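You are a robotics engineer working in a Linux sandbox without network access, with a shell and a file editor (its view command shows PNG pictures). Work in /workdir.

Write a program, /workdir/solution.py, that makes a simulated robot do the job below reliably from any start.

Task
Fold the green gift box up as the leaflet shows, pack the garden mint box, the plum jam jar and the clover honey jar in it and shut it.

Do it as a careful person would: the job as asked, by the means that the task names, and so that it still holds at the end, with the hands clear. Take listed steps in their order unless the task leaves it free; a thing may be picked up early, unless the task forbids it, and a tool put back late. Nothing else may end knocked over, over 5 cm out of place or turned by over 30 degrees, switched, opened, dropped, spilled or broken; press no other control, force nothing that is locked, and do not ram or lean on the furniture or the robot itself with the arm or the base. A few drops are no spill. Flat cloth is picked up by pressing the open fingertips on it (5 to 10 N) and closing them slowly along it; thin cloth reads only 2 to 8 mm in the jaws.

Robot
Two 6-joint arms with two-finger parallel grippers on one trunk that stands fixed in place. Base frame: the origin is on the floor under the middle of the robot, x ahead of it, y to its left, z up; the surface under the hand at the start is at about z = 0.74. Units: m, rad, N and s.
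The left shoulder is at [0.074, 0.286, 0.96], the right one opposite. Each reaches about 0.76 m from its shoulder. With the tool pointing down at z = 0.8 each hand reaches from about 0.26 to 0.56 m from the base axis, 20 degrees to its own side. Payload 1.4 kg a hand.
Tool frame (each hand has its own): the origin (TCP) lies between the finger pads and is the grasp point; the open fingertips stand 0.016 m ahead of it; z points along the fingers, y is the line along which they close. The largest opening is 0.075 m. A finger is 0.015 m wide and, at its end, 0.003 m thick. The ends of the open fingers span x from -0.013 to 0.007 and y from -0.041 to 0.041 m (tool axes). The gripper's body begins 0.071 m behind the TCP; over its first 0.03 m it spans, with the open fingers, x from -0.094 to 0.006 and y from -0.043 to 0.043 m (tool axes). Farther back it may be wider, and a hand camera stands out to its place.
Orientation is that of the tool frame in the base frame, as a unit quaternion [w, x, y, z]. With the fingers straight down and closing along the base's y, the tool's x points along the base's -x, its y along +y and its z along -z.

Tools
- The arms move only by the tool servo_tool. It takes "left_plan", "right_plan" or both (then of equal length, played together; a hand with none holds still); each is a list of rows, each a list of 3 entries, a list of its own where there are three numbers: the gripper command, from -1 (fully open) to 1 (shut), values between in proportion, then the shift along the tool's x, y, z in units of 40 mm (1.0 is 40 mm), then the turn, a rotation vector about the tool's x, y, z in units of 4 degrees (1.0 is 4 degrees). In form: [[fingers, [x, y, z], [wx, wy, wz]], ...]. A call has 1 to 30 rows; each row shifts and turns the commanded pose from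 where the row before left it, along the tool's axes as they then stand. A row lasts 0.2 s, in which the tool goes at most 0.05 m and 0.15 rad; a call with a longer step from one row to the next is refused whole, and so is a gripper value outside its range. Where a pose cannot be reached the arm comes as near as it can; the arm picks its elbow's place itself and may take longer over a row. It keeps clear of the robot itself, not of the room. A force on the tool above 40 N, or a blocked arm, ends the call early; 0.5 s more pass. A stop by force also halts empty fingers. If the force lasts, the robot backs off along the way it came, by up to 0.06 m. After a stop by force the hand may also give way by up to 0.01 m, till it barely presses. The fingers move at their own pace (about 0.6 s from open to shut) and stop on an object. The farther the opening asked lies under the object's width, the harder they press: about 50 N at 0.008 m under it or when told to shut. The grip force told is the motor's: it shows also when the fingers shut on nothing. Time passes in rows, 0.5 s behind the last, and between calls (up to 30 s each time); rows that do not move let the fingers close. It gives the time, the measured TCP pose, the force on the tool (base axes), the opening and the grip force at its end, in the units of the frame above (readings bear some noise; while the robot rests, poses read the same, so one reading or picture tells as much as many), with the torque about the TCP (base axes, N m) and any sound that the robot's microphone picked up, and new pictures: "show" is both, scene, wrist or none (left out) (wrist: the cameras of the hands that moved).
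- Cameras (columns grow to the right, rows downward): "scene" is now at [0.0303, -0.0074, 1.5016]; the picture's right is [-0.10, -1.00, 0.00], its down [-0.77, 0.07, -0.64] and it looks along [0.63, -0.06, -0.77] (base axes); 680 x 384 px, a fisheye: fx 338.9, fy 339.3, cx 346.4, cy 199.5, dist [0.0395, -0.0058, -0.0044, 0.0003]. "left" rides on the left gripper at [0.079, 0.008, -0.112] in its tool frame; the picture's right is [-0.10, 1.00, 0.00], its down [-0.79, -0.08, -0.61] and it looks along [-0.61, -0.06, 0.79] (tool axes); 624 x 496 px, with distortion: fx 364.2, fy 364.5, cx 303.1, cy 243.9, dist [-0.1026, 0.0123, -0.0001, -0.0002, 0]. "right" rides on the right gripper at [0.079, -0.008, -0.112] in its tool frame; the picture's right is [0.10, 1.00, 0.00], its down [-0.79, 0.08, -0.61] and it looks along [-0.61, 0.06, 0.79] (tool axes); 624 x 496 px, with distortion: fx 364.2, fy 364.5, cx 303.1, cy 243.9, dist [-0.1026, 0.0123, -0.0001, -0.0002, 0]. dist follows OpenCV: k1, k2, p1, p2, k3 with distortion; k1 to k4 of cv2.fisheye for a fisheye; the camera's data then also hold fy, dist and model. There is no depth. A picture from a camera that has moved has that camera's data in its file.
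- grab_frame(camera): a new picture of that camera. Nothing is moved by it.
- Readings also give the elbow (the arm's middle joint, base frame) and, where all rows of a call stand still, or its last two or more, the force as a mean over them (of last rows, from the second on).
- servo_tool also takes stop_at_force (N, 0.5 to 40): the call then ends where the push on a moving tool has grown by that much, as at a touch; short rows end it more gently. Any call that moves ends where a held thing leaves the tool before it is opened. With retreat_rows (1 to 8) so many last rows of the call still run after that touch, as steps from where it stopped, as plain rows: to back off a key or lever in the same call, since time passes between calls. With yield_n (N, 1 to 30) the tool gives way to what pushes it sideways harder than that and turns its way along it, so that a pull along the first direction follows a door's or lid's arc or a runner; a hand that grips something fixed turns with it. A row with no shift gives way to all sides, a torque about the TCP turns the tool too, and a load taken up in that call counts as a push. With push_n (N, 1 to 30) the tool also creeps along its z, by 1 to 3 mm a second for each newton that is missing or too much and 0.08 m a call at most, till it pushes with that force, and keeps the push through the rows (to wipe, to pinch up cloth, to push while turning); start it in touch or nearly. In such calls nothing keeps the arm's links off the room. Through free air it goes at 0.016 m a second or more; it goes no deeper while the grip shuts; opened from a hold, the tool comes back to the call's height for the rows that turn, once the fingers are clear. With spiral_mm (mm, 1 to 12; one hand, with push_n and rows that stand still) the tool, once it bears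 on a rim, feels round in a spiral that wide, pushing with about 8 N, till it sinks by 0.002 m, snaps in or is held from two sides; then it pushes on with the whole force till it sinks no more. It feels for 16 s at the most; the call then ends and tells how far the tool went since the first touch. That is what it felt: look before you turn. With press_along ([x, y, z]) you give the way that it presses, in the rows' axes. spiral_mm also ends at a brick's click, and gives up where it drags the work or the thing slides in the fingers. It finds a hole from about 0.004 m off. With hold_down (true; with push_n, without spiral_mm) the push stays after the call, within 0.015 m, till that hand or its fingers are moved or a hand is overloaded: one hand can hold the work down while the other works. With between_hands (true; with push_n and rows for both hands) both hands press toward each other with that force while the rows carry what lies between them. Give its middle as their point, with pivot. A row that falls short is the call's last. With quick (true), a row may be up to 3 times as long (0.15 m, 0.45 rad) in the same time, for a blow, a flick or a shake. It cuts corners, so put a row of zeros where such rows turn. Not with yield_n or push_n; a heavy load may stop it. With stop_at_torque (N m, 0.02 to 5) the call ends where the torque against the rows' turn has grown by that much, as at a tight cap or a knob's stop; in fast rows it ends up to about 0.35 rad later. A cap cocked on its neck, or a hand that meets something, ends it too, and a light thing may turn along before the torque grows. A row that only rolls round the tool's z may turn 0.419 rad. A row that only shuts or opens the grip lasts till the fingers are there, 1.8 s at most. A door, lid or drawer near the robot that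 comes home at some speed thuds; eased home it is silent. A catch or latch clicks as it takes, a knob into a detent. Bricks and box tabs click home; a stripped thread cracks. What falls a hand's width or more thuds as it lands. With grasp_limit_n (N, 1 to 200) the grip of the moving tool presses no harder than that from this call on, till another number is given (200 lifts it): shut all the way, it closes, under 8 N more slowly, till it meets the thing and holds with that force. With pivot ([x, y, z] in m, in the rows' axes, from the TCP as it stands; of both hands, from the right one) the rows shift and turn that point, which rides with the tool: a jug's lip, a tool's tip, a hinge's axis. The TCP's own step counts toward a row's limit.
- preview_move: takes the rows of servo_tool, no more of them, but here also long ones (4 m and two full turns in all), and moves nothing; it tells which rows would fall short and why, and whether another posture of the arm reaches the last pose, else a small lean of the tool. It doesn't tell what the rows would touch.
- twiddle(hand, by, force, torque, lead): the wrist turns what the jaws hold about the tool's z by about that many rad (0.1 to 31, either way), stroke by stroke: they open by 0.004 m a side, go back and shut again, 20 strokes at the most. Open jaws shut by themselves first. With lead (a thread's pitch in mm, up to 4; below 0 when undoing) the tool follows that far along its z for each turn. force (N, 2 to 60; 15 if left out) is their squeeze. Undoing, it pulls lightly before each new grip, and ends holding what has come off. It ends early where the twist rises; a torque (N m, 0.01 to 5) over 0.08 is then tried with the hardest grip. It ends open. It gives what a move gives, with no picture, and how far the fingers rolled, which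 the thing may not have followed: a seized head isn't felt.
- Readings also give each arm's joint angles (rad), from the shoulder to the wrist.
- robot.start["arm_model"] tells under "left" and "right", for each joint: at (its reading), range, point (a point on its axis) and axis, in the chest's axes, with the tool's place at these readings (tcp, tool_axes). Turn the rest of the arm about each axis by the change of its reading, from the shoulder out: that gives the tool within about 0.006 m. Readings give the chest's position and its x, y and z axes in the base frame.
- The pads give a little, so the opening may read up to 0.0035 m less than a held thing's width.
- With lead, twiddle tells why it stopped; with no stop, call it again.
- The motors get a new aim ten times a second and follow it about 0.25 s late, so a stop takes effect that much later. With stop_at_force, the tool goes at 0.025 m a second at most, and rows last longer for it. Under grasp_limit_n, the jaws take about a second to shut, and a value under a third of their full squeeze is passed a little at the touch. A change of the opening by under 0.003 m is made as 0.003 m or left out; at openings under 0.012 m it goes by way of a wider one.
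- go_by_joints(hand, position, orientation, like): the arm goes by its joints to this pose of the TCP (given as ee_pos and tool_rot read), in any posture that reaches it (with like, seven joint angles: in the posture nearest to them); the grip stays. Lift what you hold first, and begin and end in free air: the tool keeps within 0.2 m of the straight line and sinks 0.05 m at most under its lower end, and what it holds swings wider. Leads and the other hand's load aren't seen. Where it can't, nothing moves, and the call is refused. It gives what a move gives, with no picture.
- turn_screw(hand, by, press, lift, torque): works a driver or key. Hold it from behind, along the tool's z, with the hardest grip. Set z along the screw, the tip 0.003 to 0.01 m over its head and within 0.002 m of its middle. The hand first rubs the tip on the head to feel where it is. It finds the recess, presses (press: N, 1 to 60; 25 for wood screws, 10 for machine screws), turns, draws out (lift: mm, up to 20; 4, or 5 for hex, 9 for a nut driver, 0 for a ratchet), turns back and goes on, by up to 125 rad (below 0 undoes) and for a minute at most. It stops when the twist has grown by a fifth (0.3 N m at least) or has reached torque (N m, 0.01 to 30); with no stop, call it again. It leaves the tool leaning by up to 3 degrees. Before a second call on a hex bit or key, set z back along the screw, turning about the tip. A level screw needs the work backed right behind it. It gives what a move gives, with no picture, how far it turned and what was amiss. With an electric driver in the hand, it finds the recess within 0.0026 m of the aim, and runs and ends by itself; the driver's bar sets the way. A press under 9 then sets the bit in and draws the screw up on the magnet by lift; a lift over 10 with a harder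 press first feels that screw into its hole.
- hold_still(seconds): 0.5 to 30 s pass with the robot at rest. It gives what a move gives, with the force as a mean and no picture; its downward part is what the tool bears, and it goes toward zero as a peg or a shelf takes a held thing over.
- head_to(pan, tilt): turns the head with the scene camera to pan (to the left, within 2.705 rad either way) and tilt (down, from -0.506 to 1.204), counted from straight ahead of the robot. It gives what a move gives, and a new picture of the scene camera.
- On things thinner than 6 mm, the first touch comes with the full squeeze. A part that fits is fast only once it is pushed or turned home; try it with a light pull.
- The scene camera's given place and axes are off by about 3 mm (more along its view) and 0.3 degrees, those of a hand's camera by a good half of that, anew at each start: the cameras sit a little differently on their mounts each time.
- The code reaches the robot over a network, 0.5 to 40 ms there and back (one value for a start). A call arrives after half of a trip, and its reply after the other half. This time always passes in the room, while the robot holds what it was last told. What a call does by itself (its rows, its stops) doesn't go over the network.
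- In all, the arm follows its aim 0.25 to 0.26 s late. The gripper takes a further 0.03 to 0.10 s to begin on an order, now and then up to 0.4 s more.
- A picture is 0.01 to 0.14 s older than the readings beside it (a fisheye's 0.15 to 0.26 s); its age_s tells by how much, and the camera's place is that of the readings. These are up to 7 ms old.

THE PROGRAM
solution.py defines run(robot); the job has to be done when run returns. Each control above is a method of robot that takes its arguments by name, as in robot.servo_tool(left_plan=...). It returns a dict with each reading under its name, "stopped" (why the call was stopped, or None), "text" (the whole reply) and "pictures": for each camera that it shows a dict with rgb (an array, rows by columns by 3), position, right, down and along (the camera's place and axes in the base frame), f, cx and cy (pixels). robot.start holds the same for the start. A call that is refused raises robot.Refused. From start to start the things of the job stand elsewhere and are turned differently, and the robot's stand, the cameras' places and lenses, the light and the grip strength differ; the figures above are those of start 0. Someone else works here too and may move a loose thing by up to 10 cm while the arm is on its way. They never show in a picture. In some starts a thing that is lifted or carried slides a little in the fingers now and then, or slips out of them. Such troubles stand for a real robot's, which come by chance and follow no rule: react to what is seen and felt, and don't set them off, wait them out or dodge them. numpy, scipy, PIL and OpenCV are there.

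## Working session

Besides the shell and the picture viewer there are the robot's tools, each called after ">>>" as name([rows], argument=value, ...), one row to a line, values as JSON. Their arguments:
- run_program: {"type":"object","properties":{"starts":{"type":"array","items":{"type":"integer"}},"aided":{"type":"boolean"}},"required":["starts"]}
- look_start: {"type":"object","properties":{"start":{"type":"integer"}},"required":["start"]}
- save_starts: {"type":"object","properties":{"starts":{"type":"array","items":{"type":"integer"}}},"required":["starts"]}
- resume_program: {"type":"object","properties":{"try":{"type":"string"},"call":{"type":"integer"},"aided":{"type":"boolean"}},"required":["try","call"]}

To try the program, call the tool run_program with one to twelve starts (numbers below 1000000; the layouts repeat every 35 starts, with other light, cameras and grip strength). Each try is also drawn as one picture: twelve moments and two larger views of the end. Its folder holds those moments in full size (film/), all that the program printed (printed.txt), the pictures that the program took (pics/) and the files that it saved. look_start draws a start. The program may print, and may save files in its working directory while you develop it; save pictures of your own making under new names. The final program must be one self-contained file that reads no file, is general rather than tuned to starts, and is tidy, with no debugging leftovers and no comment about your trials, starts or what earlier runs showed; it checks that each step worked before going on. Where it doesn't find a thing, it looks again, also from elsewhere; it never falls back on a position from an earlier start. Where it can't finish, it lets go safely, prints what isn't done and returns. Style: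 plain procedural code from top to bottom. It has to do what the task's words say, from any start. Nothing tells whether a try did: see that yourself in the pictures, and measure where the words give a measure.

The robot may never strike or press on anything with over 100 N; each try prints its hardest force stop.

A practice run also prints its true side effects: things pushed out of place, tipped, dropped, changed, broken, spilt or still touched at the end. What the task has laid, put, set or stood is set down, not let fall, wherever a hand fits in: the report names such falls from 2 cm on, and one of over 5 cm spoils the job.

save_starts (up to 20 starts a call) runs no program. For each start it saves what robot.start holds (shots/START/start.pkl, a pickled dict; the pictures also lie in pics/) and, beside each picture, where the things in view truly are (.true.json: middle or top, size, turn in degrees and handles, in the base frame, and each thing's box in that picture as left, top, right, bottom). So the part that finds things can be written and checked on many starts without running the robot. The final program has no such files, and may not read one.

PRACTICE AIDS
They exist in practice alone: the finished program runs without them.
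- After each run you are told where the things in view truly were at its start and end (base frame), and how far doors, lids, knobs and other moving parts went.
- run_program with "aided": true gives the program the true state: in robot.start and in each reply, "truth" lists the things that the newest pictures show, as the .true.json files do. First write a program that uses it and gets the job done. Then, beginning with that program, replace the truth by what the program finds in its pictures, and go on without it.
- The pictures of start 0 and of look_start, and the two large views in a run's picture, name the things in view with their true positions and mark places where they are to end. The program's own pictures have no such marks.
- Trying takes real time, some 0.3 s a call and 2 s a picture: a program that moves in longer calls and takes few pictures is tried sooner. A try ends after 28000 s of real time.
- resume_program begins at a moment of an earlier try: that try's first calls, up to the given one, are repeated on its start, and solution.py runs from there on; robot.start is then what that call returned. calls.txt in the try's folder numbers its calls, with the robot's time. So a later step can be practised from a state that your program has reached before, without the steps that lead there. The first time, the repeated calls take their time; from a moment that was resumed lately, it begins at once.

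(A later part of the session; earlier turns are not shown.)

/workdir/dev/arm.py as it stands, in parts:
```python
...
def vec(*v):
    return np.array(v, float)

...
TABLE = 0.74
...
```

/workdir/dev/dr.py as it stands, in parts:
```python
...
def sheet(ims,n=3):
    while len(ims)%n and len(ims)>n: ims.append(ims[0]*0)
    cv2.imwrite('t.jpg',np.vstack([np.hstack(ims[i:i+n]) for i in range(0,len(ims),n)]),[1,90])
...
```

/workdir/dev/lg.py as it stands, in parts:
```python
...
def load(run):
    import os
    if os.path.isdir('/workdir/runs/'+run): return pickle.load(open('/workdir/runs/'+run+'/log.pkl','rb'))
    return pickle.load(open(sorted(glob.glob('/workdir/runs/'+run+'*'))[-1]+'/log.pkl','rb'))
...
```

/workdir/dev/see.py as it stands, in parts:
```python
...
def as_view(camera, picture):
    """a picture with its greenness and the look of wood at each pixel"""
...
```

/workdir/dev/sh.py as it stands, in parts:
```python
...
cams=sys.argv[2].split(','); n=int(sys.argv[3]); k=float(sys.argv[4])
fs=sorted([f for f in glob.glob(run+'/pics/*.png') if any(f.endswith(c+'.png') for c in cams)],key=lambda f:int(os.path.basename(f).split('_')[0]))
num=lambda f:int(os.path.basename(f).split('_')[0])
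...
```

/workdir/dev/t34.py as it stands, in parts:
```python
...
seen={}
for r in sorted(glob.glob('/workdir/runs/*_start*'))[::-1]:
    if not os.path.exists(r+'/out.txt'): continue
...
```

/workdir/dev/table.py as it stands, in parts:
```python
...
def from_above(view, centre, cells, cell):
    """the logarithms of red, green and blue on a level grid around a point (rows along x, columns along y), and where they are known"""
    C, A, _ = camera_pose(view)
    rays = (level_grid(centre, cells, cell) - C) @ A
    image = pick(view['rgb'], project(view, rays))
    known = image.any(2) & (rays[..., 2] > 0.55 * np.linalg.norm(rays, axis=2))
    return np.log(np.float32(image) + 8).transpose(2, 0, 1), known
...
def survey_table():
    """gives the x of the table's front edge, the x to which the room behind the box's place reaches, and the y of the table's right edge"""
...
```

View /workdir/dev/t.jpg

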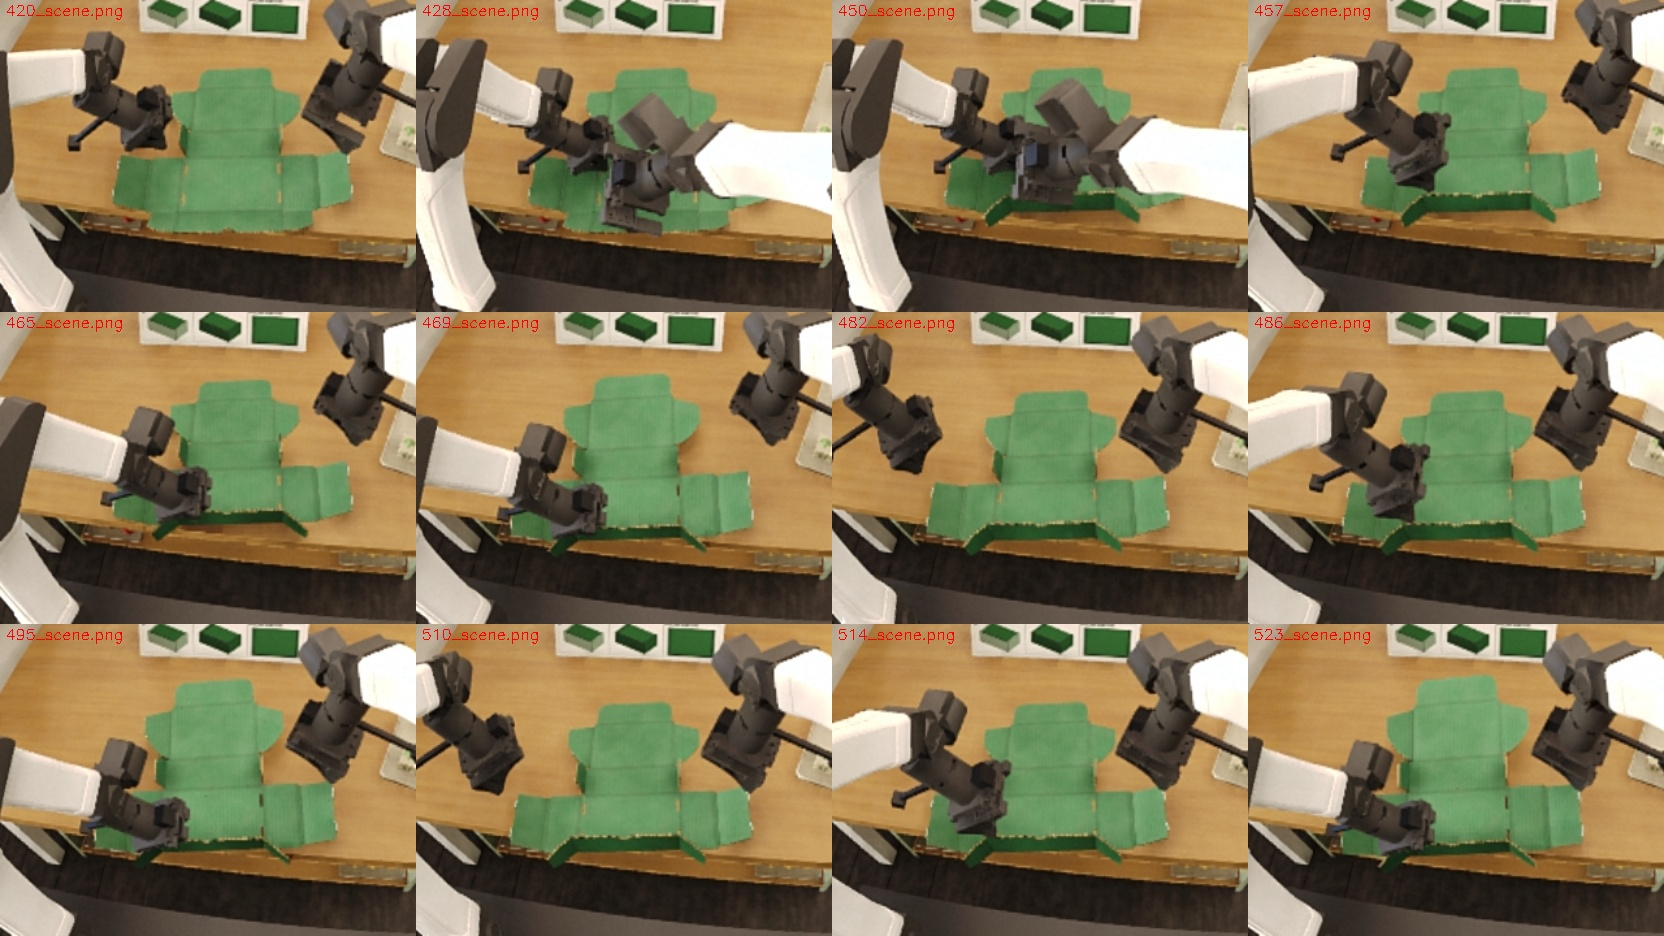

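```bash
cd /workdir; cat dev/table.py
```

```text
# ---------------------------------------------------------------- finding the blank and calibrating on it
def park(h):
    """takes the hand out of the head's view of the work"""
    travel(h, (vec(0.34, 0.47 * SIDE[h], 0.96), hand(180 + 25 * SIDE[h], 180 + 30 * SIDE[h], 15), 75, NONE))
def find_blank():
    """finds the flat blank from the head, also turned to either side"""
    for pan in (0.1, 0.6, -0.5):
        read(S['robot'].head_to(pan=pan, tilt=1.0))
        wait(0.5)
        views = [snap('scene')]
        KNOWN[:3] = 0.47 * np.cos(pan + 0.35), 0.47 * np.sin(pan + 0.35), -np.pi / 2
        search_box(views, 0.216, 0.018, 170, 10)
        if search_box(views, 0.015, 0.005, 9, 3) > 0.75:
            DOUBT[:] = fit(views, (8, 4, 3, 2), loosen({}))[0]
            return
    raise RuntimeError('the flat box is not to be seen')
def in_free_air(h, q):
    """whether the hand is well above the table and clear of the trunk in this posture"""
    p, R = fk(h, q)
    hull = p + R @ TIP + HULL @ R.T
    inside = (hull > [0.21, -0.62, TABLE + 0.1]) & (hull < [0.6, 0.62, 1.3])
    return inside.all() and (hull[:, 1] * SIDE[h] > -0.32).all() and p[0] > 0.27
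def go_to_viewpoint(h, dice):
    """takes the hand to one more posture from which its camera sees the blank"""
    for _ in range(9000):
        R = hand(*dice.uniform([0, 0, 0], [360, 360, 55]))
        spot = world(dice.uniform([-110, -40, 0], [110, 150, 0]))
        camera = spot - R @ S[h]['eye'][1][:, 2] * dice.uniform(0.25, 0.42)
        p = camera - R @ S[h]['eye'][0]
        q = reading_for(h, p, R)[0]
        path = np.linspace(q, S[h]['q'], 10)[:-1]
        if margin_at(h, (p + R @ TIP, R)) > 0.15 and q[2] > 0.85 and all(in_free_air(h, between) for between in path):
            travel(h, (p + R @ TIP, R, 75, NONE))
            return
    raise RuntimeError('the %s camera finds no view of the blank' % h)
def calibrate(h, count):
    """learns from pictures of the flat blank how the arm and its camera truly stand"""
    dice = np.random.default_rng(count)
    for _ in range(3):
        look()
        views = [snap('scene')]
        for _ in range(count):
            go_to_viewpoint(h, dice)
            views.append(snap(h))
        while not all(in_free_air(h, q) for q in np.linspace(S[h]['q'], S[h]['parked'], 10)[1:-1]):
            go_to_viewpoint(h, dice)
        park(h)
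        before = KNOWN[:3].copy()
        look()
        if np.abs((KNOWN[:3] - before) / [0.002, 0.002, 0.01]).max() < 1:
            break
    prior, doubt = loosen({}), DOUBT.copy()
    for view in views:
        unsure = DOUBT[SLOT[view['camera']], SLOT[view['camera']]].trace() > 0.002
        DOUBT[:] = fit([view], (45, 30, 20, 12, 8, 5, 3, 2) if unsure else (16, 12, 8, 5, 3, 2), KNOWN.copy())[0]
    DOUBT[:] = doubt
    DOUBT[:], agree = fit(views, (4, 3, 2, 2), prior)
    if agree < 40 * count:
        raise RuntimeError('the %s camera does not make out the blank' % h)

# ---------------------------------------------------------------- the table and the tray
def level_grid(centre, cells, cell):
    return centre + np.mgrid[-cells:cells + 1, -cells:cells + 1, 0:1][..., 0].transpose(1, 2, 0) * cell
def from_above(view, centre, cells, cell):
    """the logarithms of red, green and blue on a level grid around a point (rows along x, columns along y), and where they are known"""
    C, A, _ = camera_pose(view)
    rays = (level_grid(centre, cells, cell) - C) @ A
    image = pick(view['rgb'], project(view, rays))
    known = image.any(2) & (rays[..., 2] > 0.55 * np.linalg.norm(rays, axis=2))
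    return np.log(np.float32(image) + 8).transpose(2, 0, 1), known
def best_match(maps, pattern, size, centre, cell, turns, margin=1):
    """slides and turns a pattern, a function of x and y in mm, over maps; gives its best place, turn and score"""
    n, best = int(size / cell / 1000), (None, 0, -np.inf)
    x, y = np.mgrid[-n:n + 1, -n:n + 1] * cell * 1000
    for yaw in turns:
        kernels = pattern(x * cos(yaw) + y * sin(yaw), y * cos(yaw) - x * sin(yaw))
        scores = [cv2.filter2D(np.float32(image), -1, np.float32(kernel), borderType=cv2.BORDER_CONSTANT) for image, kernel in zip(maps, kernels)]
        least = np.min(scores, 0)
        score = (least + np.minimum(scores, 2 * least).mean(0))[margin:-margin, margin:-margin] / 2
        if score.max() > best[2]:
            peak = np.array(np.unravel_index(score.argmax(), score.shape)) - len(score) // 2
            best = centre + cell * vec(*peak, 0), yaw, score.max()
    return best
def share(mask):
    """weights that take the mean over a mask"""
    return mask / mask.sum()
def survey_table():
    """gives the x of the table's front edge, the x to which the room behind the box's place reaches, and the y of the table's right edge"""
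    (red, green, blue), _ = from_above(snap('scene'), vec(0.5, 0.1, TABLE), 160, 0.004)
    wood, middle = wooden(red, green, blue), np.s_[60:261, 60:261]
    bright = green > np.median(green[middle][wood[middle]]) - 0.35
    free = (wood & bright | (green - red > -0.07) & (green - blue > 0.2))[60:261]
    near = np.flatnonzero(free[:88, 85:235].mean(1) < 0.3).max(initial=0)
    far = 113 + np.flatnonzero(free[113:, 167:218].mean(1) < 0.8).min(initial=88)
    side = np.flatnonzero(free[60:160, :135].mean(0) < 0.1).max(initial=0)
    return 0.1 + 0.004 * near, 0.1 + 0.004 * far, -0.54 + 0.004 * side
def tray_pattern(x, y):
    """a band inside the tray's rim against one outside it"""
    beyond = np.maximum(np.abs(x) - 65, np.abs(y) - 135)
    return [(share((beyond < 0) & (beyond > -22)) - share((beyond > 0) & (beyond < 22))) / 2]
def find_tray(view, near=vec(0.45, -0.2, 0), span=0.36):
    """gives the middle of the tray at the height of its rim and its turn, or None"""
    centre, turns = vec(*near[:2], TABLE + 0.011), range(0, 180, 5)
    for cell in (0.005, 0.002):
        (red, green, blue), known = from_above(view, centre, int(span / cell), cell)
        wood = wooden(red, green, blue)
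        if not wood.any():
            return None
        grey = np.clip(4 - 6 * (red - blue) / np.percentile((red - blue)[wood], 60), -1, 1)
        grey = np.where(green - red > 0.15, -1, grey) * (known & (green > np.median(green[wood]) - 0.6))
        centre, yaw, score = best_match([grey], tray_pattern, 175, centre, cell, turns)
        span, turns = 0.19, np.arange(yaw - 4, yaw + 4.1)
    return (centre, yaw) if score > 0.5 else None
def slide_tray(tray, goal):
    """the right hand takes the tray by a long rim and slides its middle to that y, unless it finds that the tray has been moved"""
    h, (centre, yaw), choices = 'right', tray, []
    for lean, side, along in itertools.product((0, 20, 40), (1, -1), (90, -90)):
        R = hand(yaw + along, yaw + along, lean)
        p = centre + side * vec(cos(yaw), sin(yaw), 0) * 0.067 + UP * (0.007 * sin(lean) - 0.006)
        end, off = p + [0, goal - centre[1], 0], UP * 0.07 - R[:, 2] * 0.05
        choices.append([(place, R, 34, NONE) for place in (p + off, p, end, end + off)])
    above, (p, R, _, _), (end, *_), away = easiest(h, choices)
    travel(h, above)
    seen = find_tray(snap(h), centre, 0.26)
    if seen and np.linalg.norm(seen[0] - centre) > 0.015:
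        park(h)
        seen = find_tray(snap('scene'))
        if not seen or np.linalg.norm(seen[0] - centre) > 0.01:
            return
        travel(h, above)
    move(h, [(p + UP * 0.018, R, 34, NONE)])
    settle(h)
    move(h, [(p, R, 34, -3 * UP)], speed=30)
    press = -UP * bear(h, 6)
    move(h, [(p, R, 0, press)], rest=5, grasp_limit_n=35)
    if S[h]['width'] > 1.5:
        move(h, [(end, R, 0, press + [0, 3 * np.sign(end[1] - p[1]), 0])], speed=50)
        p = end
    move(h, [(p, R, 24, NONE)], rest=2, grasp_limit_n=200)
    move(h, [(p + away[0] - end, R, 24, NONE)])
    park(h)
def blank_points(place, points):
    """where these points of the flat blank are when it lies at that place"""
    return points @ rz(place[2]).T / 1000 + [*place[:2], TABLE]
def tray_gap(tray, shift, points):
    """how near these points come to the tray when it is shifted that far to the left"""
    within = np.abs((points - tray[0] - [0, shift, 0]) @ turn(UP, tray[1]))[:, :2] - [0.065, 0.135]
    return np.linalg.norm(np.maximum(within, 0), axis=1).min()
def clear_the_way(places):
    """slides the tray to the right if the blank would come near it at any of these places; the less far, the nearer the table's edge is"""
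    swept = np.vstack([blank_points(place, EDGE_POINT[EDGE_CUT]) for place in places])
    for _ in range(4):
        tray = find_tray(snap('scene'))
        if tray is None:
            return
        (_, y, _), yaw = tray
        room = y - 0.135 * abs(cos(yaw)) - 0.065 * abs(sin(yaw)) - S['side']
        if tray_gap(tray, 0, swept) > (0.045 if room > 0.02 else 0.028):
            return
        least, best = (next(shift for shift in np.arange(0.02, 1, 0.005) if tray_gap(tray, -shift, swept) > gap) for gap in (0.038, 0.06))
        S.setdefault('tray', y)
        slide_tray(tray, y - np.clip(room, least, best))
def push_box_left(way):
    """the right hand's open fingertips push the shut box that far along the table"""
    h, R, end = 'right', hand(0, 0, 30), 104 - way * 1000
    travel(h, pose((130, 0, 110), R, 60))
    move(h, [pose((122, 0, 32), R, 60)])
    settle(h)
    move(h, [pose((end, 0, 32), R, 60, (-2, 0, 0))], speed=40)
    move(h, [pose((end + 20, 0, 34), R, 60), pose((end + 35, 0, 120), R, 60)])
    KNOWN[:2] = world((-way * 1000, 0, 0))[:2]
    park(h)
def put_tray_back():
    """slides the tray back to where it stood, after pushing the box out of its way"""
    for _ in range(5):
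        tray = find_tray(look()[0])
        check(tray, 'the tray is not to be seen')
        way, box = S['tray'] - tray[0][1], world(np.mgrid[-100:101:20, -60:61:20, 0:1].reshape(3, -1).T)
        if abs(way) < 0.022:
            return
        short = next(shift for shift in np.arange(0, 1, 0.004) if tray_gap(tray, way - shift, box) > 0.02)
        if short > 0.01:
            push_box_left(short + 0.012)
        else:
            slide_tray(tray, S['tray'] - short)
    raise RuntimeError('the tray is not back at its place')
def drag_blank(goal):
    """two fingertips press on the flat blank and take it to its place, stretch by stretch"""
    spots = np.c_[np.mgrid[-200:201:20, -100:260:20].reshape(2, -1).T, np.full(378, CARD)]
    flat = [i for i, name in enumerate(NAMES) if name not in S['bent']]
    spots = spots[np.isin([panel_at(spots[:, :2] + 18 * vec(cos(a), sin(a))) for a in range(0, 360, 45)], flat).all(0)]
    for tries in range(9):
        look()
        way = goal - KNOWN[:3]
        way[2] = (way[2] + np.pi) % (2 * np.pi) - np.pi
        if np.abs(way / [0.008, 0.015, 0.07]).max() < max(1, tries / 3):
            return
        places = np.linspace(KNOWN[:3], KNOWN[:3] + way / max(1, abs(way[2]) / 0.65), 6)
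        paths, keys = np.array([blank_points(place, spots) for place in places]), {}
        for h in SIDE:
            distance = np.linalg.norm((paths - shoulder(h))[..., :2], axis=2)
            fault = np.max([max(0.3, S['edge'] + 0.03) - paths[..., 0], distance - 0.57, 0.27 - distance, 0 * distance], axis=(0, 1))
            aside = np.minimum(SIDE[h] * (paths[..., 1] - places[:, 1:2]), 0.12).min(0)
            k = np.argmax(aside - 10 * fault - 0.2 * np.linalg.norm(spots, axis=1) / 1000)
            path, (x, y, _) = paths[:, k], shoulder(h) - paths[3, k]
            R = hand(*np.degrees([np.arctan2(y, x)] * 2), np.interp(distance[:, k].max(), [0.36, 0.57], [0, 40]))
            pull = 4 * (path[-1] - path[0]) / np.linalg.norm(path[-1] - path[0])
            keys[h] = [(p + UP * 0.007 * max(0, -R[2, 0]), R, 0, pull) for p in path]
            travel(h, (path[0] + UP * 0.08, R, 0, NONE))
        before = KNOWN[:2].copy()
        look(*SIDE)
        if np.linalg.norm(KNOWN[:2] - before) < 0.012:
            move_both(*[[(p + UP * 0.012, R, 0, NONE)] for p, R, _, _ in (keys[h][0] for h in SIDE)])
            move_both(*[[(*keys[h][0][:3], -press * UP) for press in (4, 10)] for h in SIDE], speed=30)
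            for h in SIDE:
                if S[h]['force'][2] < 10:
                    bear(h, 10)
            move_both(*[[(p, R, 0, pull + S[h]['aim'][3]) for p, R, _, pull in keys[h]] for h in SIDE], speed=50)
            for h in 2 * list(SIDE):
                settle(h, 6, 1)
            move_both(*[[(p + UP * lift, R, 0, NONE) for lift in (0, 0.09)] for p, R, _, _ in (keys[h][-1] for h in SIDE)])
            KNOWN[:3] = places[-1]
        for h in SIDE:
            park(h)
    raise RuntimeError('the blank cannot be brought to a working place')
def workplace(offset):
    """the place for folding, turned by so many degrees from the left arm's line"""
    return vec(S['x'], 0.17, np.arctan2(-0.13, S['x'] - 0.06) + np.radians(offset))
def lay_out():
    """finds the blank, calibrates on it, and brings it to where both hands can fold it"""
    for h in SIDE:
        park(h)
        S[h]['parked'] = S[h]['q']
    find_blank()
    for h in SIDE:
        calibrate(h, 7)
    S['edge'], far, S['side'] = survey_table()
    S['x'] = max(np.clip(far - 0.3, 0.355, 0.375), S['edge'] + 0.075)
    goal = workplace(-71) - [0, 0.02, 0]
    persist(clear_the_way, [*np.linspace(KNOWN[:3], goal, 6), workplace(-60), workplace(-46)], hands=['right'])
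    persist(drag_blank, goal)
    read(S['robot'].head_to(pan=0.1, tilt=1.0))
    for h in SIDE:
        calibrate(h, 10)
```

```bash
cd /workdir; python3 - <<'E'
import glob,cv2,numpy as np
d='/workdir/runs/111_start116/pics/'
a=cv2.resize(cv2.imread(d+'510_scene.png')[150:330,150:450],None,fx=4,fy=4,interpolation=cv2.INTER_CUBIC)
b=np.hstack([cv2.imread(d+'511_left.png'),cv2.imread(d+'515_left.png')])[:,:1200]
cv2.imwrite('/workdir/dev/t.jpg',np.vstack([a,b]))
E
```

```text
(no output)
```

View /workdir/dev/t.jpg

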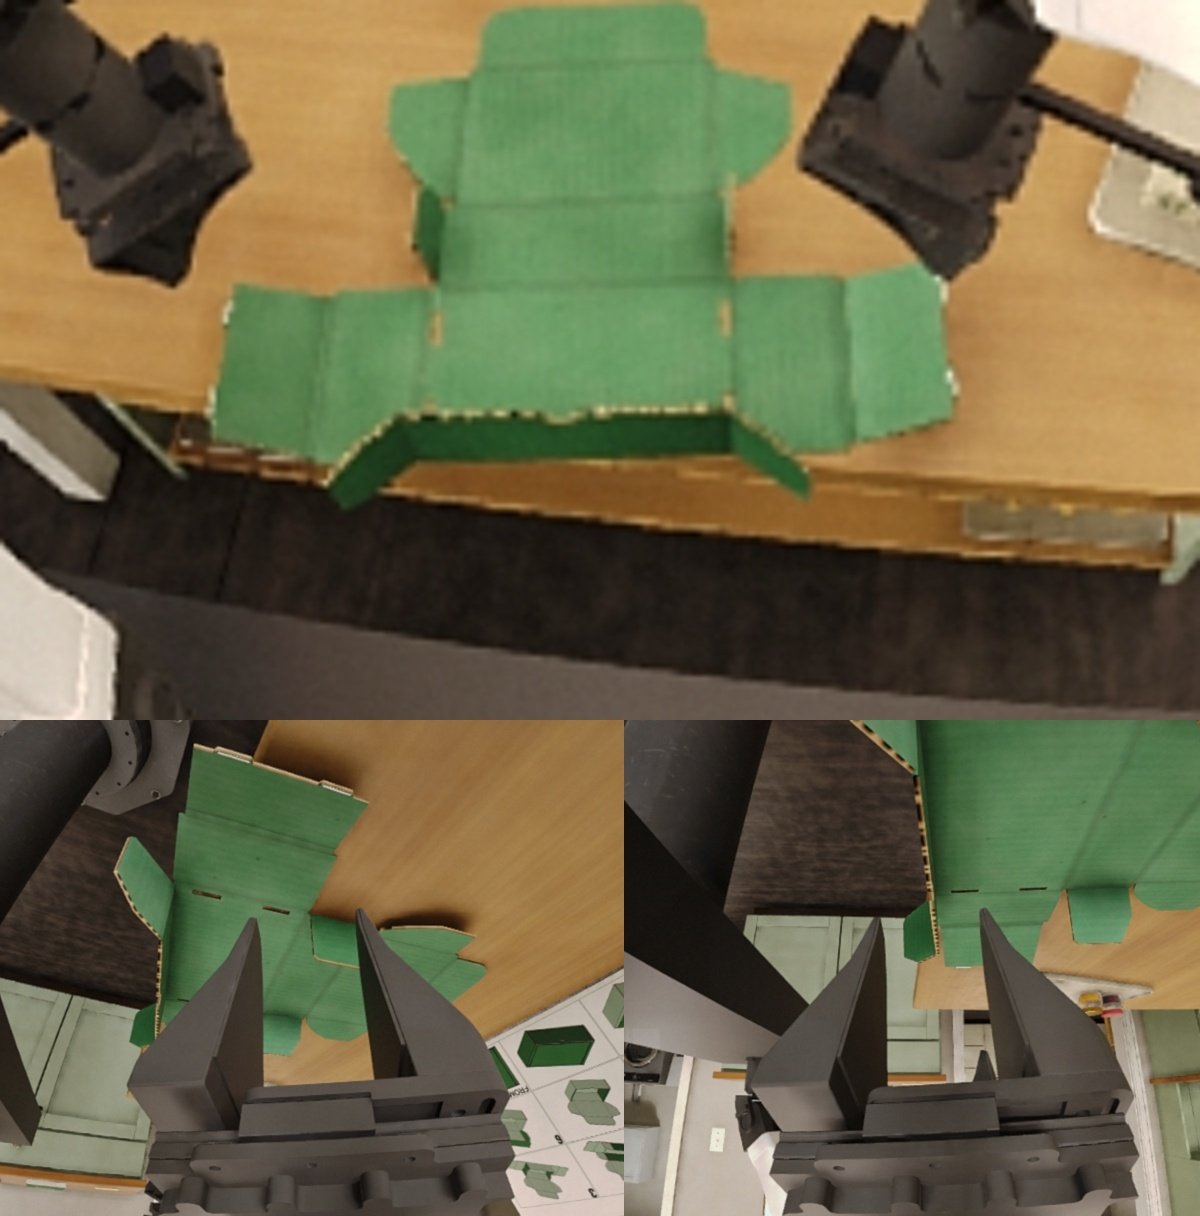

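```bash
cd /workdir/dev; cat dr.py; cat vis.py; cat main.py; grep -l survey t*.py; ls ../runs | wc -l; ls ../shots | tr '\n' ' '; ls ../runs/111_start116/pics | grep png | head -24 | tr '\n' ' '; cat ../runs/111_start116/pics/511_left.json
```

```text
# dr.py RUN n1 n2 ... : pictures of these calls with the model as it stood after the look
import sys,pickle
exec(''.join(open('/workdir/dev/'+f).read() for f in ('arm.py','vis.py','see.py','table.py')))
from lg import load,rgb
np.set_printoptions(suppress=True,linewidth=200,precision=3)
class R0:
    def __init__(s,st): s.start=st
def start(run):
    log=load(run); begin(R0(pickle.load(open('/workdir/shots/%d/start.pkl'%(int(run.split('start')[1])%35),'rb')))) if len(log[0][3]['pictures'])<3 else begin(R0(dict(log[0][3],pictures={c:rgb(p) for c,p in log[0][3]['pictures'].items()}))); return log
def draw(view,reach=3,size=620):
    im=view['rgb'][:,:,::-1].copy(); turns,shifts=panels_in_room(); C,A,_=camera_pose(view)
    W=np.einsum('nij,nj->ni',turns[EDGE_PANEL],EDGE_POINT/1000)+shifts[EDGE_PANEL]; U=project(view,(W-C)@A)
    if view['camera']=='scene':
        lo,hi=U.min(0)-15,U.max(0)+15; k=min(size/(hi-lo)[0],size*.795/(hi-lo)[1]); o=(lo+hi)/2*k-[size/2,size*.4]
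    else: k=size/624; o=np.zeros(2)
    im=cv2.warpAffine(im,np.array([[k,0,-o[0]],[0,k,-o[1]]]),(size,int(size*.795)),flags=cv2.INTER_CUBIC)
    pt=lambda u:tuple(int(v) for v in np.clip(np.rint(u*k-o),-999,9999))
    for u in U: cv2.circle(im,pt(u),1,(255,0,0),-1)
    P,_,g,of,_=match_edges(view,reach,turns,shifts,EDGE_PANEL>=0)
    if len(P):
      for u,e in zip(project(view,(P+g*(of/(g*g).sum(1))[:,None]-C)@A),of): cv2.circle(im,pt(u),1,(0,255,255) if abs(e)<1.2 else (0,0,255),-1)
    return im if view['camera']=='scene' else im[::-1,::-1].copy()
def sheet(ims,n=3):
    while len(ims)%n and len(ims)>n: ims.append(ims[0]*0)
    cv2.imwrite('t.jpg',np.vstack([np.hstack(ims[i:i+n]) for i in range(0,len(ims),n)]),[1,90])
if __name__=='__main__':
    import os
    ims=[]
    for a in sys.argv[1:]:
        if '_' in a: log=start(a); continue
        n=int(a); nxt=next((e for e in log[n:] if e[1]!='grab_frame'),log[-1]); KNOWN[:]=nxt[3]['known']
        for c,p in log[n][3]['pictures'].items():
            v=as_view(c,rgb(p)); im=draw(v,size=int(os.environ.get('SZ',500))) if not os.environ.get('RAW') else (v['rgb'][::-1,::-1,::-1] if c!='scene' else cv2.resize(v['rgb'][40:334,130:500,::-1],(624,496),interpolation=cv2.INTER_CUBIC)).copy()
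            cv2.putText(im,'%s %s'%(a,c),(4,16),0,0.55,(0,255,255),1); ims.append(im)
    sheet(ims,int(os.environ.get('N',3)))

# ---------------------------------------------------------------- the box (mm: x right, y toward the lid)
CARD = 3.0
def mirrored(half):
    return half + [(-x, y) for x, y in half[::-1]]
# name: parent, a point of the crease, azimuth in which the panel lies from it, outline in the flat blank
PANELS = {'base': (None, (0, 0), 0, mirrored([(98.3, -59), (98.3, 59)])),
          'front': ('base', (0, -59), -90, mirrored([(10, -121.6), (94.9, -121.6), (94.9, -59)])),
          'back': ('base', (0, 59), 90, mirrored([(94.9, 59), (94.9, 122)])),
          'lid': ('back', (0, 122), 90, mirrored([(87.1, 122), (87.1, 236.4)])),
          'tuck': ('lid', (0, 236.4), 90, mirrored([(82.5, 236.4), (81.6, 277), (75.3, 287), (64, 292.7)]))}
for side, s in SIDE.items():
    EAR = [(94.9, 63), (146, 64), (149.4, 68), (149.4, 103.7), (125, 117.3), (94.9, 120.7)]
    for name, parent, crease, outline in (
            ('front ear', 'front', 94.9, [(x, -y) for x, y in EAR]),
            ('back ear', 'back', 94.9, EAR),
            ('outer', 'base', 98.3, [(98.3, -60.5), (161.3, -60.5), (161.3, 60.5), (98.3, 60.5)]),
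            ('top', side + ' outer', 161.3, [(161.3, -56.4), (168.2, -56.4), (168.2, 56.4), (161.3, 56.4)]),
            ('inner', side + ' top', 168.2, [(168.2, -56.4), (228.5, -53), (228.5, 53), (168.2, 56.4)]),
            ('wing', 'lid', 87.1, [(87.1, 123.4), (105.7, 131), (118.3, 141.5), (131.7, 158.5), (140.5, 174), (140.4, 210.5), (87.1, 230)])):
        PANELS[side + ' ' + name] = (parent, (-s * crease, 0), 90 + 90 * s, [(-s * x, y) for x, y in outline])

def folded(angles):
    """for each panel the turn and shift that take it from the flat blank to its place"""
    placed = {'base': (np.eye(3), np.zeros(3))}
    for name, (parent, crease, out, _) in PANELS.items():
        if parent:
            R, t = placed[parent]
            F, c = turn([sin(out), -cos(out), 0], angles.get(name, 0)), vec(*crease, CARD / 2)
            placed[name] = R @ F, t + R @ (c - F @ c)
    return placed

# ---------------------------------------------------------------- the job
STEPS = (('laying the blank out', lay_out),
         ('bending the flaps', bend_flaps),
         ('folding the back ears', fold_back_ears),
         ('raising the front wall', fold_front),
         ('folding the front ears', fold_front_ears),
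         ('raising the back wall and locking the right wall', fold_right_side),
         ('locking the left wall', fold_left_side),
         ('packing the gifts', pack_all),
         ('folding the wings', fold_wings),
         ('shutting the lid', close_lid),
         ('tidying up', tidy_up))
def run(robot):
    begin(robot)
    for done, (_, step) in enumerate(STEPS):
        try:
            step()
        except (RuntimeError, robot.Refused) as trouble:
            print('Stopped, as %s. Not done: %s.' % (trouble, ', '.join(words for words, _ in STEPS[done:])))
            for h in SIDE:
                try:
                    withdraw(h)
                except (RuntimeError, robot.Refused) as trouble:
                    print('The %s hand could not back off fully, as %s.' % (h, trouble))
            return
    print('The box is folded, packed and shut.')
t27.py
t3.py
t34.py
t42.py
table.py
190
0 1 10 11 12 13 14 15 16 17 18 19 2 20 21 22 23 24 25 26 27 28 29 3 30 31 32 33 34 4 5 6 7 8 9 000_left.png 000_right.png 000_scene.png 006_scene.png 008_scene.png 009_scene.png 010_scene.png 013_left.png 017_left.png 019_left.png 022_left.png 024_left.png 027_left.png 030_left.png 033_scene.png 034_scene.png 035_scene.png 038_right.png 041_right.png 044_right.png 047_right.png 051_right.png 054_right.png 058_right.png {"position": [0.2887, 0.4843, 0.9806], "right": [0.8654, 0.499, 0.0468], "down": [0.2716, -0.5453, 0.793], "along": [0.4212, -0.6735, -0.6074], "f": 364.2, "cx": 303.1, "cy": 243.9, "fy": 364.5, "dist": [-0.1026, 0.0123, -0.0001, -0.0002, 0], "model": "radial", "age_s": 0.039}
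```

```bash
cd /workdir/dev; cat arm.py
```

```text
import itertools
import re
import numpy as np
import cv2
from scipy.spatial.transform import Rotation

# ---------------------------------------------------------------- geometry

def turn(axis, degrees):
    return Rotation.from_rotvec(np.radians(degrees) * np.array(axis, float)).as_matrix()
def from_vector(v):
    return cv2.Rodrigues(np.asarray(v, float))[0]
def to_vector(R):
    return Rotation.from_matrix(R).as_rotvec()
def rx(a):
    return np.array([[1, 0, 0], [0, np.cos(a), -np.sin(a)], [0, np.sin(a), np.cos(a)]])
def ry(a):
    return np.array([[np.cos(a), 0, np.sin(a)], [0, 1, 0], [-np.sin(a), 0, np.cos(a)]])
def rz(a):
    return np.array([[np.cos(a), -np.sin(a), 0], [np.sin(a), np.cos(a), 0], [0, 0, 1]])
def cos(degrees):
    return np.cos(np.radians(degrees))
def sin(degrees):
    return np.sin(np.radians(degrees))
def vec(*v):
    return np.array(v, float)

# ---------------------------------------------------------------- arms
SIDE = {'left': 1, 'right': -1}
Q_LOW = vec(-2.58, -1.535, 0.035, -1.535, -1.535, -2.059)
Q_HIGH = vec(2.58, 2.059, 3.054, 1.535, 1.535, 2.059)
STIFFNESS = vec(80, 80, 80, 20, 10, 10)  # of the joints, N m / rad
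FLANGE = vec(0.044, 0, 0.1663)  # from the wrist to the TCP
TIP = vec(0, 0, 0.016)  # from the TCP to the fingertips
CORNERS = ((7, 41, 0), (-94, 43, -76), (95, 18, -120), (95, 18, -150), (-74, 20, -215), (-14, 20, -215))
HULL = np.array([(x, y * s, z) for x, y, z in CORNERS for s in (1, -1)]) / 1000  # hand and camera, from the fingertips
TABLE = 0.74
UP, NONE = vec(0, 0, 1), vec(0, 0, 0)
S = {}  # the state of the arms and of the job

def shoulder(h):
    return vec(0.06, 0.3 * SIDE[h], 0.96)
def frames(h, q):
    """a point and the axis of each joint, and the tool's axes"""
    R = rz(q[0])
    points, axes = [shoulder(h)], [R[:, 2]]
    p = points[0] + R @ [0.02, 0, 0]
    for j, link in ((1, [0, 0, 0.264]), (2, [-0.06, 0, 0.245]), (3, [0, 0, 0.074])):
        points.append(p)
        axes.append(R[:, 1])
        R = R @ ry(q[j])
        p = p + R @ link
    R = R @ rx(q[4])
    return np.array(points + [p, p]), np.array(axes + [R[:, 0], R[:, 2]]), R @ rz(q[5])
def fk(h, q):
    """the TCP's place and axes at these joint angles"""
    points, _, R = frames(h, q)
    return points[5] + R @ FLANGE, R
def ik(h, p, R):
    """the joint angles for this pose of the TCP, and how far they stay within the arm's limits"""
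    w = p - R @ FLANGE - shoulder(h)
    q1 = np.arctan2(w[1], w[0])
    M = rz(-q1) @ R
    phi = np.arctan2(M[0, 2], M[2, 2]) % (2 * np.pi)
    r, z = np.hypot(w[0], w[1]) - 0.02 - 0.074 * np.sin(phi), w[2] - 0.074 * np.cos(phi)
    a, b = 0.264, np.hypot(0.06, 0.245)
    c = (r * r + z * z - a * a - b * b) / (2 * a * b)
    e = np.arccos(np.clip(c, -1, 1))
    q2 = np.arctan2(r, z) - np.arctan2(b * np.sin(e), a + b * np.cos(e))
    q3 = e + np.arctan2(0.06, 0.245)
    q = vec(q1, q2, q3, phi - q2 - q3, np.arcsin(np.clip(-M[1, 2], -1, 1)), np.arctan2(M[1, 0], M[1, 1]))
    return q, min(np.min(q - Q_LOW), np.min(Q_HIGH - q), (1 - c) * 2)
def gravity(h, q):
    """the torque of the arm's weight at each joint"""
    P, A, R = frames(h, q)
    centres = np.array([(P[1] + P[2]) / 2, (P[2] + P[3]) / 2, (P[3] + P[5]) / 2, P[5], P[5] + R @ [0.005, 0, 0.09]])
    weights = vec(1.47, 0.98, 0.47, 0.4, 0.55) * 9.81
    torque = np.zeros(6)
    for j in range(1, 6):
        d = weights[j - 1:] @ (centres[j - 1:] - P[j])
        torque[j] = d[0] * A[j, 1] - d[1] * A[j, 0]
    return torque
def joint_error(h, q):
    """how far the joints truly stand from their readings, by offset, sag and play"""
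    offset, sag, play = KNOWN[SLOT[h]][12:].reshape(3, 6)
    g = gravity(h, q)
    return offset + sag * g + play * np.tanh(g / 0.1)
def true_pose(h, q):
    """where the TCP truly is at these readings"""
    shift, twist = KNOWN[SLOT[h]][6:12].reshape(2, 3)
    p, R = fk(h, q + joint_error(h, q))
    Q = from_vector(twist)
    return Q @ (p - shoulder(h)) + shoulder(h) + shift, Q @ R
def reading_for(h, p, R):
    """the readings at which the TCP truly has this pose, and how far they stay within the limits"""
    shift, twist = KNOWN[SLOT[h]][6:12].reshape(2, 3)
    Q = from_vector(twist)
    q, margin = ik(h, Q.T @ (p - shoulder(h) - shift) + shoulder(h), Q.T @ R)
    q = q - joint_error(h, q)
    return q, min(margin + 0.03, np.min(q - Q_LOW), np.min(Q_HIGH - q))
def friction(h, q):
    """how far each joint trails its command, and how far it rests off it either way"""
    g = gravity(h, q)[1]
    dead, bias = vec(0.55, 0.6 + 0.18 * abs(g), 1.39, 0.43, 0.19, 0.16), vec(0, -0.04 * g, -0.19, 0, 0, 0)
    return dead / STIFFNESS, bias / STIFFNESS
def read(reply):
    """notes the joint angles, forces and openings of a reply, and counts the clicks heard"""
    for h in SIDE:
        a, s = reply[h + '_joint angles'], -SIDE[h]
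        S[h]['q'] = vec(s * a[0], a[1], a[3], a[4], s * (a[5] - np.pi / 2), s * a[6])
        S[h]['force'] = vec(*reply.get(h + '_mean force', reply[h + '_wrist_force']))
        S[h]['width'] = reply[h + '_width'] * 1000
        S[h]['grip'] = reply[h + '_gripper_force'] #DEV
    S['clicks'] += sum(line.count('click') for line in reply['text'].split('\n') if line.startswith('heard'))
    return reply
def check(condition, trouble):
    if not condition:
        raise RuntimeError(trouble)

# ---------------------------------------------------------------- poses in the box's frame (mm)
def box_frame():
    return vec(KNOWN[0], KNOWN[1], TABLE), rz(KNOWN[2])
def world(p):
    """from the box's frame (mm) to the base frame (m)"""
    origin, Q = box_frame()
    return origin + np.asarray(p, float) @ Q.T / 1000
def local(p):
    """from the base frame (m) to the box's frame (mm)"""
    origin, Q = box_frame()
    return (np.asarray(p) - origin) @ Q * 1000
def hand(camera, toward=0, lean=0):
    """fingers down, the camera toward one azimuth, then leaned over toward another"""
    return turn([-sin(toward), cos(toward), 0], lean) @ rz(np.radians(camera)) @ np.diag([1.0, -1, -1])
def pose(p, R, width=None, force=(0, 0, 0)):
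    """a key pose that is given in the box's frame"""
    Q = box_frame()[1]
    return world(p), Q @ R, width, Q @ vec(*force)
def tip(h):
    """the true place and axes of the fingertips"""
    p, R = true_pose(h, S[h]['q'])
    return p + R @ TIP, R
def target(h, p, R):
    """the readings that put the fingertips there"""
    q, margin = reading_for(h, p - R @ TIP, R)
    check(margin > -0.08, "a place is out of the %s arm's reach" % h)
    return np.clip(q, Q_LOW, Q_HIGH)
def margin_at(h, key):
    """how far this pose of the fingertips stays within the arm's limits"""
    p, R = key[0] - key[1] @ TIP, key[1]
    return min(reading_for(h, p, R)[1], ik(h, p, R)[1])
def ease(h, keys):
    """how far these poses keep the arm from its limits and from the trunk; 0.16 is far enough"""
    return min(min(margin_at(h, (p, R)), 0.1 + 4 * (np.min(p[0] + HULL @ R[0]) - 0.195), 0.1 + 4 * (p[0] - 0.24), 0.16) for p, R, *_ in keys)
def easiest(h, choices):
    return max(choices, key=lambda keys: ease(h, keys))

def as_plan(h, rows):
    """rows of joint commands and openings, written as rows for servo_tool"""
    poses = [fk(h, q) for q in [S[h]['command'], *(q for q, _ in rows)]]
    return [[float(np.clip(1 - width / 37.5, -1, 1)), (R.T @ (p2 - p) / 0.04).tolist(), (to_vector(R.T @ R2) / np.radians(4)).tolist()]
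            for (p, R), (p2, R2), (_, width) in zip(poses, poses[1:], rows)]
def clear_of_trunk(h, rows):
    """shifts the rows that would meet the robot's own body a little outward"""
    for _ in range(6):
        poses = [fk(h, q) for q, _ in rows]
        if min(np.min(p[0] + HULL @ R[0]) for p, R in poses[:30]) > 0.235:
            break
        text = S['robot'].preview_move(**{h + '_plan': as_plan(h, rows[:30])})['text']
        if "robot's body" not in text:
            break
        short = [int(number) - 1 for number in re.search(r'short: rows? ([\d, ]+)', text).group(1).split(',')]
        shifted = [S[h]['command']] + [ik(h, p + [0.005 * (i in short), 0, 0], R)[0] for i, (p, R) in enumerate(poses)]
        rows = [row for a, b, (_, width) in zip(shifted, shifted[1:], rows) for row in steps(h, a, b, width)]
    return rows
def send(plans, again=True, **options):
    """plays the rows (joint command and opening) of one hand or both"""
    plans = {h: clear_of_trunk(h, rows) for h, rows in plans.items()}
    n = max(len(rows) for rows in plans.values())
    plans = {h: rows + rows[-1:] * (n - len(rows)) for h, rows in plans.items()}
    last = {h: (S[h]['command'], S[h]['opening']) for h in SIDE}
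    reply = read(S['robot'].servo_tool(**{h + '_plan': as_plan(h, rows[:30]) for h, rows in plans.items()}, **options))
    for h, rows in plans.items():
        S[h]['command'], S[h]['opening'] = rows[:30][-1]
    if reply['stopped']:
        for h in SIDE:
            S[h]['command'] = S[h]['q']
        check('left the tool' in reply['stopped'], 'a move was cut short')
        done = min(n - 1, int(re.search(r'row (\d+)', reply['stopped']).group(1)))
        rest = {h: plans[h][done:] if h in plans else [last[h]] for h in SIDE}
        send({h: steps(h, S[h]['q'], *rest[h][0]) + rest[h][1:] for h in SIDE})
    elif 'out of reach' in reply['text']:
        for h in plans:
            if h + ' hand out of reach' in reply['text']:
                S[h]['command'] = S[h]['q']
                read(S['robot'].go_by_joints(hand=h, position=reply[h + '_ee_pos'], orientation=reply[h + '_tool_rot'], like=reply[h + '_joint angles']))
        check(again, 'a place is out of reach')
        send({h: steps(h, S[h]['command'], *rows[:30][-1]) + rows[min(n, 30) - 1:] for h, rows in plans.items()}, False, **options)
    elif n > 30:
        send({h: rows[30:] for h, rows in plans.items()}, **options)
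def steps(h, q0, q1, width, pace=1):
    """rows that take the command from q0 to q1, none longer than a row may be"""
    n = 1
    while True:
        qs = [q0 + (q1 - q0) * i / n for i in range(n + 1)]
        ps = [fk(h, q) for q in qs]
        over = max(max(np.linalg.norm(a[0] - b[0]) / 0.047, np.linalg.norm(to_vector(a[1].T @ b[1])) / 0.143) for a, b in zip(ps, ps[1:])) / pace
        if over <= 1:
            return [(q, width) for q in qs[1:]]
        n = int(np.ceil(n * over))
def command_for(h, point, force):
    """the joint command that holds the present target against friction and gives this push"""
    arm = S[h]
    P, A, R = frames(h, arm['target'])
    point = point + R @ arm.get('contact', np.zeros(3))
    dead, bias = friction(h, arm['target'])
    lead = arm['way'] * dead + bias + arm['trim']
    return np.clip(arm['target'] + lead + np.cross(A, point - P) @ force / STIFFNESS, Q_LOW, Q_HIGH)
def row_counts(h, keys, speed):
    """how many rows the way to each key pose takes at this speed (mm/s)"""
    counts = []
    for a, b in zip([S[h]['aim'], *keys], keys):
        turned = np.linalg.norm(to_vector(a[1].T @ b[1]))
        counts.append(int(np.ceil(max(1, np.linalg.norm(b[0] - a[0]) * 5000 / speed, turned / min(0.11, speed / 800), np.linalg.norm(b[3] - a[3]) / 5))))
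    return counts
def plan(h, keys, counts, speed):
    """the rows that take the fingertips straight from one key pose to the next"""
    arm = S[h]
    p0, R0, w0, F0 = arm['aim']
    command, at, rows = arm['command'], arm['q'].copy(), []
    for (p, R, w, F), n in zip(keys, counts):
        w = w0 if w is None else w
        v = to_vector(R0.T @ R)
        for t in np.arange(1, n + 1) / n:
            point, force = p0 + (p - p0) * t, F0 + (F - F0) * t
            q = target(h, point, R0 @ from_vector(v * t))
            if force.any():
                arm['way'], at = np.tanh((q - arm['target']) / 0.004), q
                arm['trim'] = arm['trim'] * 0.8
            elif np.abs(q - arm['target']).max() > 1e-4:
                moves = np.abs(q - at) > 0.002
                way = np.where(moves, np.sign(q - at), arm['way'])
                arm['trim'] = np.where(way == arm['way'], arm['trim'] * 0.9, 0)
                arm['way'], at = way, np.where(moves, q, at)
            arm['target'] = q
            new = command_for(h, point, force)
            rows += steps(h, command, new, w if w == 0 else w0 + (w - w0) * t, 1 if speed > 30 else 0.3)
            command = new
        p0, R0, w0, F0 = p, R, w, F
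    arm['aim'] = p0, R0, w0, F0
    return rows
def move(h, keys, speed=120, rest=1, **options):
    """takes the fingertips through these key poses, and then stands still for so many rows"""
    rows = plan(h, keys, row_counts(h, keys, speed), speed)
    send({h: rows + rows[-1:] * rest}, **options)
def move_both(left, right, speed=120, rest=1, **options):
    """both hands move, and pass their poses together"""
    counts = np.maximum(row_counts('left', left, speed), row_counts('right', right, speed))
    plans = {'left': plan('left', left, counts, speed), 'right': plan('right', right, counts, speed)}
    send({h: rows + rows[-1:] * rest for h, rows in plans.items()}, **options)
def travel(h, key):
    """goes to a key pose through free air, straight in the joints"""
    arm = S[h]
    p, R, w, F = key
    w = arm['opening'] if w is None else w
    q = target(h, p, R)
    arm.update(aim=(p, R, w, F), target=q, way=np.sign(q - arm['q']), trim=np.zeros(6))
    rows = steps(h, arm['command'], command_for(h, p, F), w)
    send({h: rows + rows[-1:]})
def settle(h, within=1.5, tries=3):
    """corrects the command till the fingertips are within so many mm of their aim"""
    arm = S[h]
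    for _ in range(tries):
        if np.linalg.norm(tip(h)[0] - arm['aim'][0]) * 1000 < within or np.linalg.norm(arm['force']) > 20:
            return
        error = arm['target'] - arm['q']
        way = np.where(np.abs(error) > 0.0015, np.sign(error), arm['way'])
        arm['trim'] = np.clip(np.where(way * arm['way'] > 0, arm['trim'] + error, 0), -0.06, 0.06)
        arm['way'] = way
        rows = steps(h, arm['command'], command_for(h, arm['aim'][0], arm['aim'][3]), arm['opening'])
        send({h: rows + rows[-1:]})
def bear(h, newtons):
    """a hand that is in touch presses down till its reading shows that force; gives the push that it took"""
    p, R, w, F = S[h]['aim']
    for _ in range(4):
        missing = newtons - S[h]['force'][2]
        if abs(missing) < 2.5:
            break
        F = F - [0, 0, np.clip(missing, -12, 14)]
        move(h, [(p, R, w, F)], speed=30, rest=2)
    return -F[2]
def ease_off(h):
    """the hand stays where it is and stops pushing"""
    S[h].update(aim=(*tip(h), S[h]['opening'], NONE), target=S[h]['q'], way=np.zeros(6), trim=np.zeros(6), contact=NONE)
    move(h, [S[h]['aim']], rest=2)
    return S[h]['aim'][:2]
def wait(seconds):
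    read(S['robot'].hold_still(seconds=seconds))
def begin(robot):
    """sets up the state, with each hand camera's place on its hand"""
    S.update(robot=robot, left={}, right={}, bent=set(), locked=set(), packed=set(), clicks=0)
    read(robot.start)
    for h in SIDE:
        picture, (w, *xyz) = robot.start['pictures'][h], robot.start[h + '_tool_rot']
        R = Rotation.from_quat([*xyz, w]).as_matrix()
        axes = np.c_[picture['right'], picture['down'], picture['along']]
        S[h]['eye'] = R.T @ (picture['position'] - vec(*robot.start[h + '_ee_pos'])), R.T @ axes
        S[h].update(command=S[h]['q'], target=S[h]['q'], opening=75, way=np.zeros(6), trim=np.zeros(6), aim=(*tip(h), 75, np.zeros(3)))
```

```bash
cd /workdir/dev; cat > t43.py <<'E'
from dr import *
import glob,json,os
def pic(f):
    d=json.load(open(f[:-4]+'.json')); d['rgb']=cv2.imread(f)[:,:,::-1].copy(); return d
runs={}
for r in sorted(glob.glob('/workdir/runs/*_start*')):
    fs=sorted(glob.glob(r+'/pics/*.png'))[3:]
    names=[f.split('_')[-1][0] for f in fs]
    s=''.join(names)
    i=s.find('rrrrrrr')
    if i<0 or i>20 or s.find('lllllll')<0: continue
    j=s.find('s',i)
    if j<0: continue
    runs[int(r.split('start')[1])]=(r,fs[j],[f for f in fs[:j] if 'scene' not in f])
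pickle.dump(runs,open('edge_runs.pkl','wb'))
if __name__=='__main__':
  ims=[]
  for s in sorted(runs,key=lambda s:(s%35,s)):
    v=as_view('scene',pic(runs[s][1]))
    import dr; dr.snap=lambda c:v
    e=survey_table()
    lg,_=from_above(v,vec(0.5,0.1,TABLE),320,0.002)
    im=np.uint8(np.clip(np.exp(lg)-8,0,255)).transpose(1,2,0)[130:262,170:560,::-1].copy()
    r=int((e[0]-0.12)/0.002); cv2.line(im,(0,r),(40,r),(0,0,255),1); cv2.line(im,(350,r),(390,r),(0,0,255),1)
    im=cv2.resize(im[::-1,::-1],(312,106)); cv2.putText(im,'%d %.3f'%(s,e[0]),(4,14),0,0.45,(255,255,0),1); ims.append(im)
  print(len(ims)); sheet(ims,6)
E
python3 t43.py
```

```text
22
```

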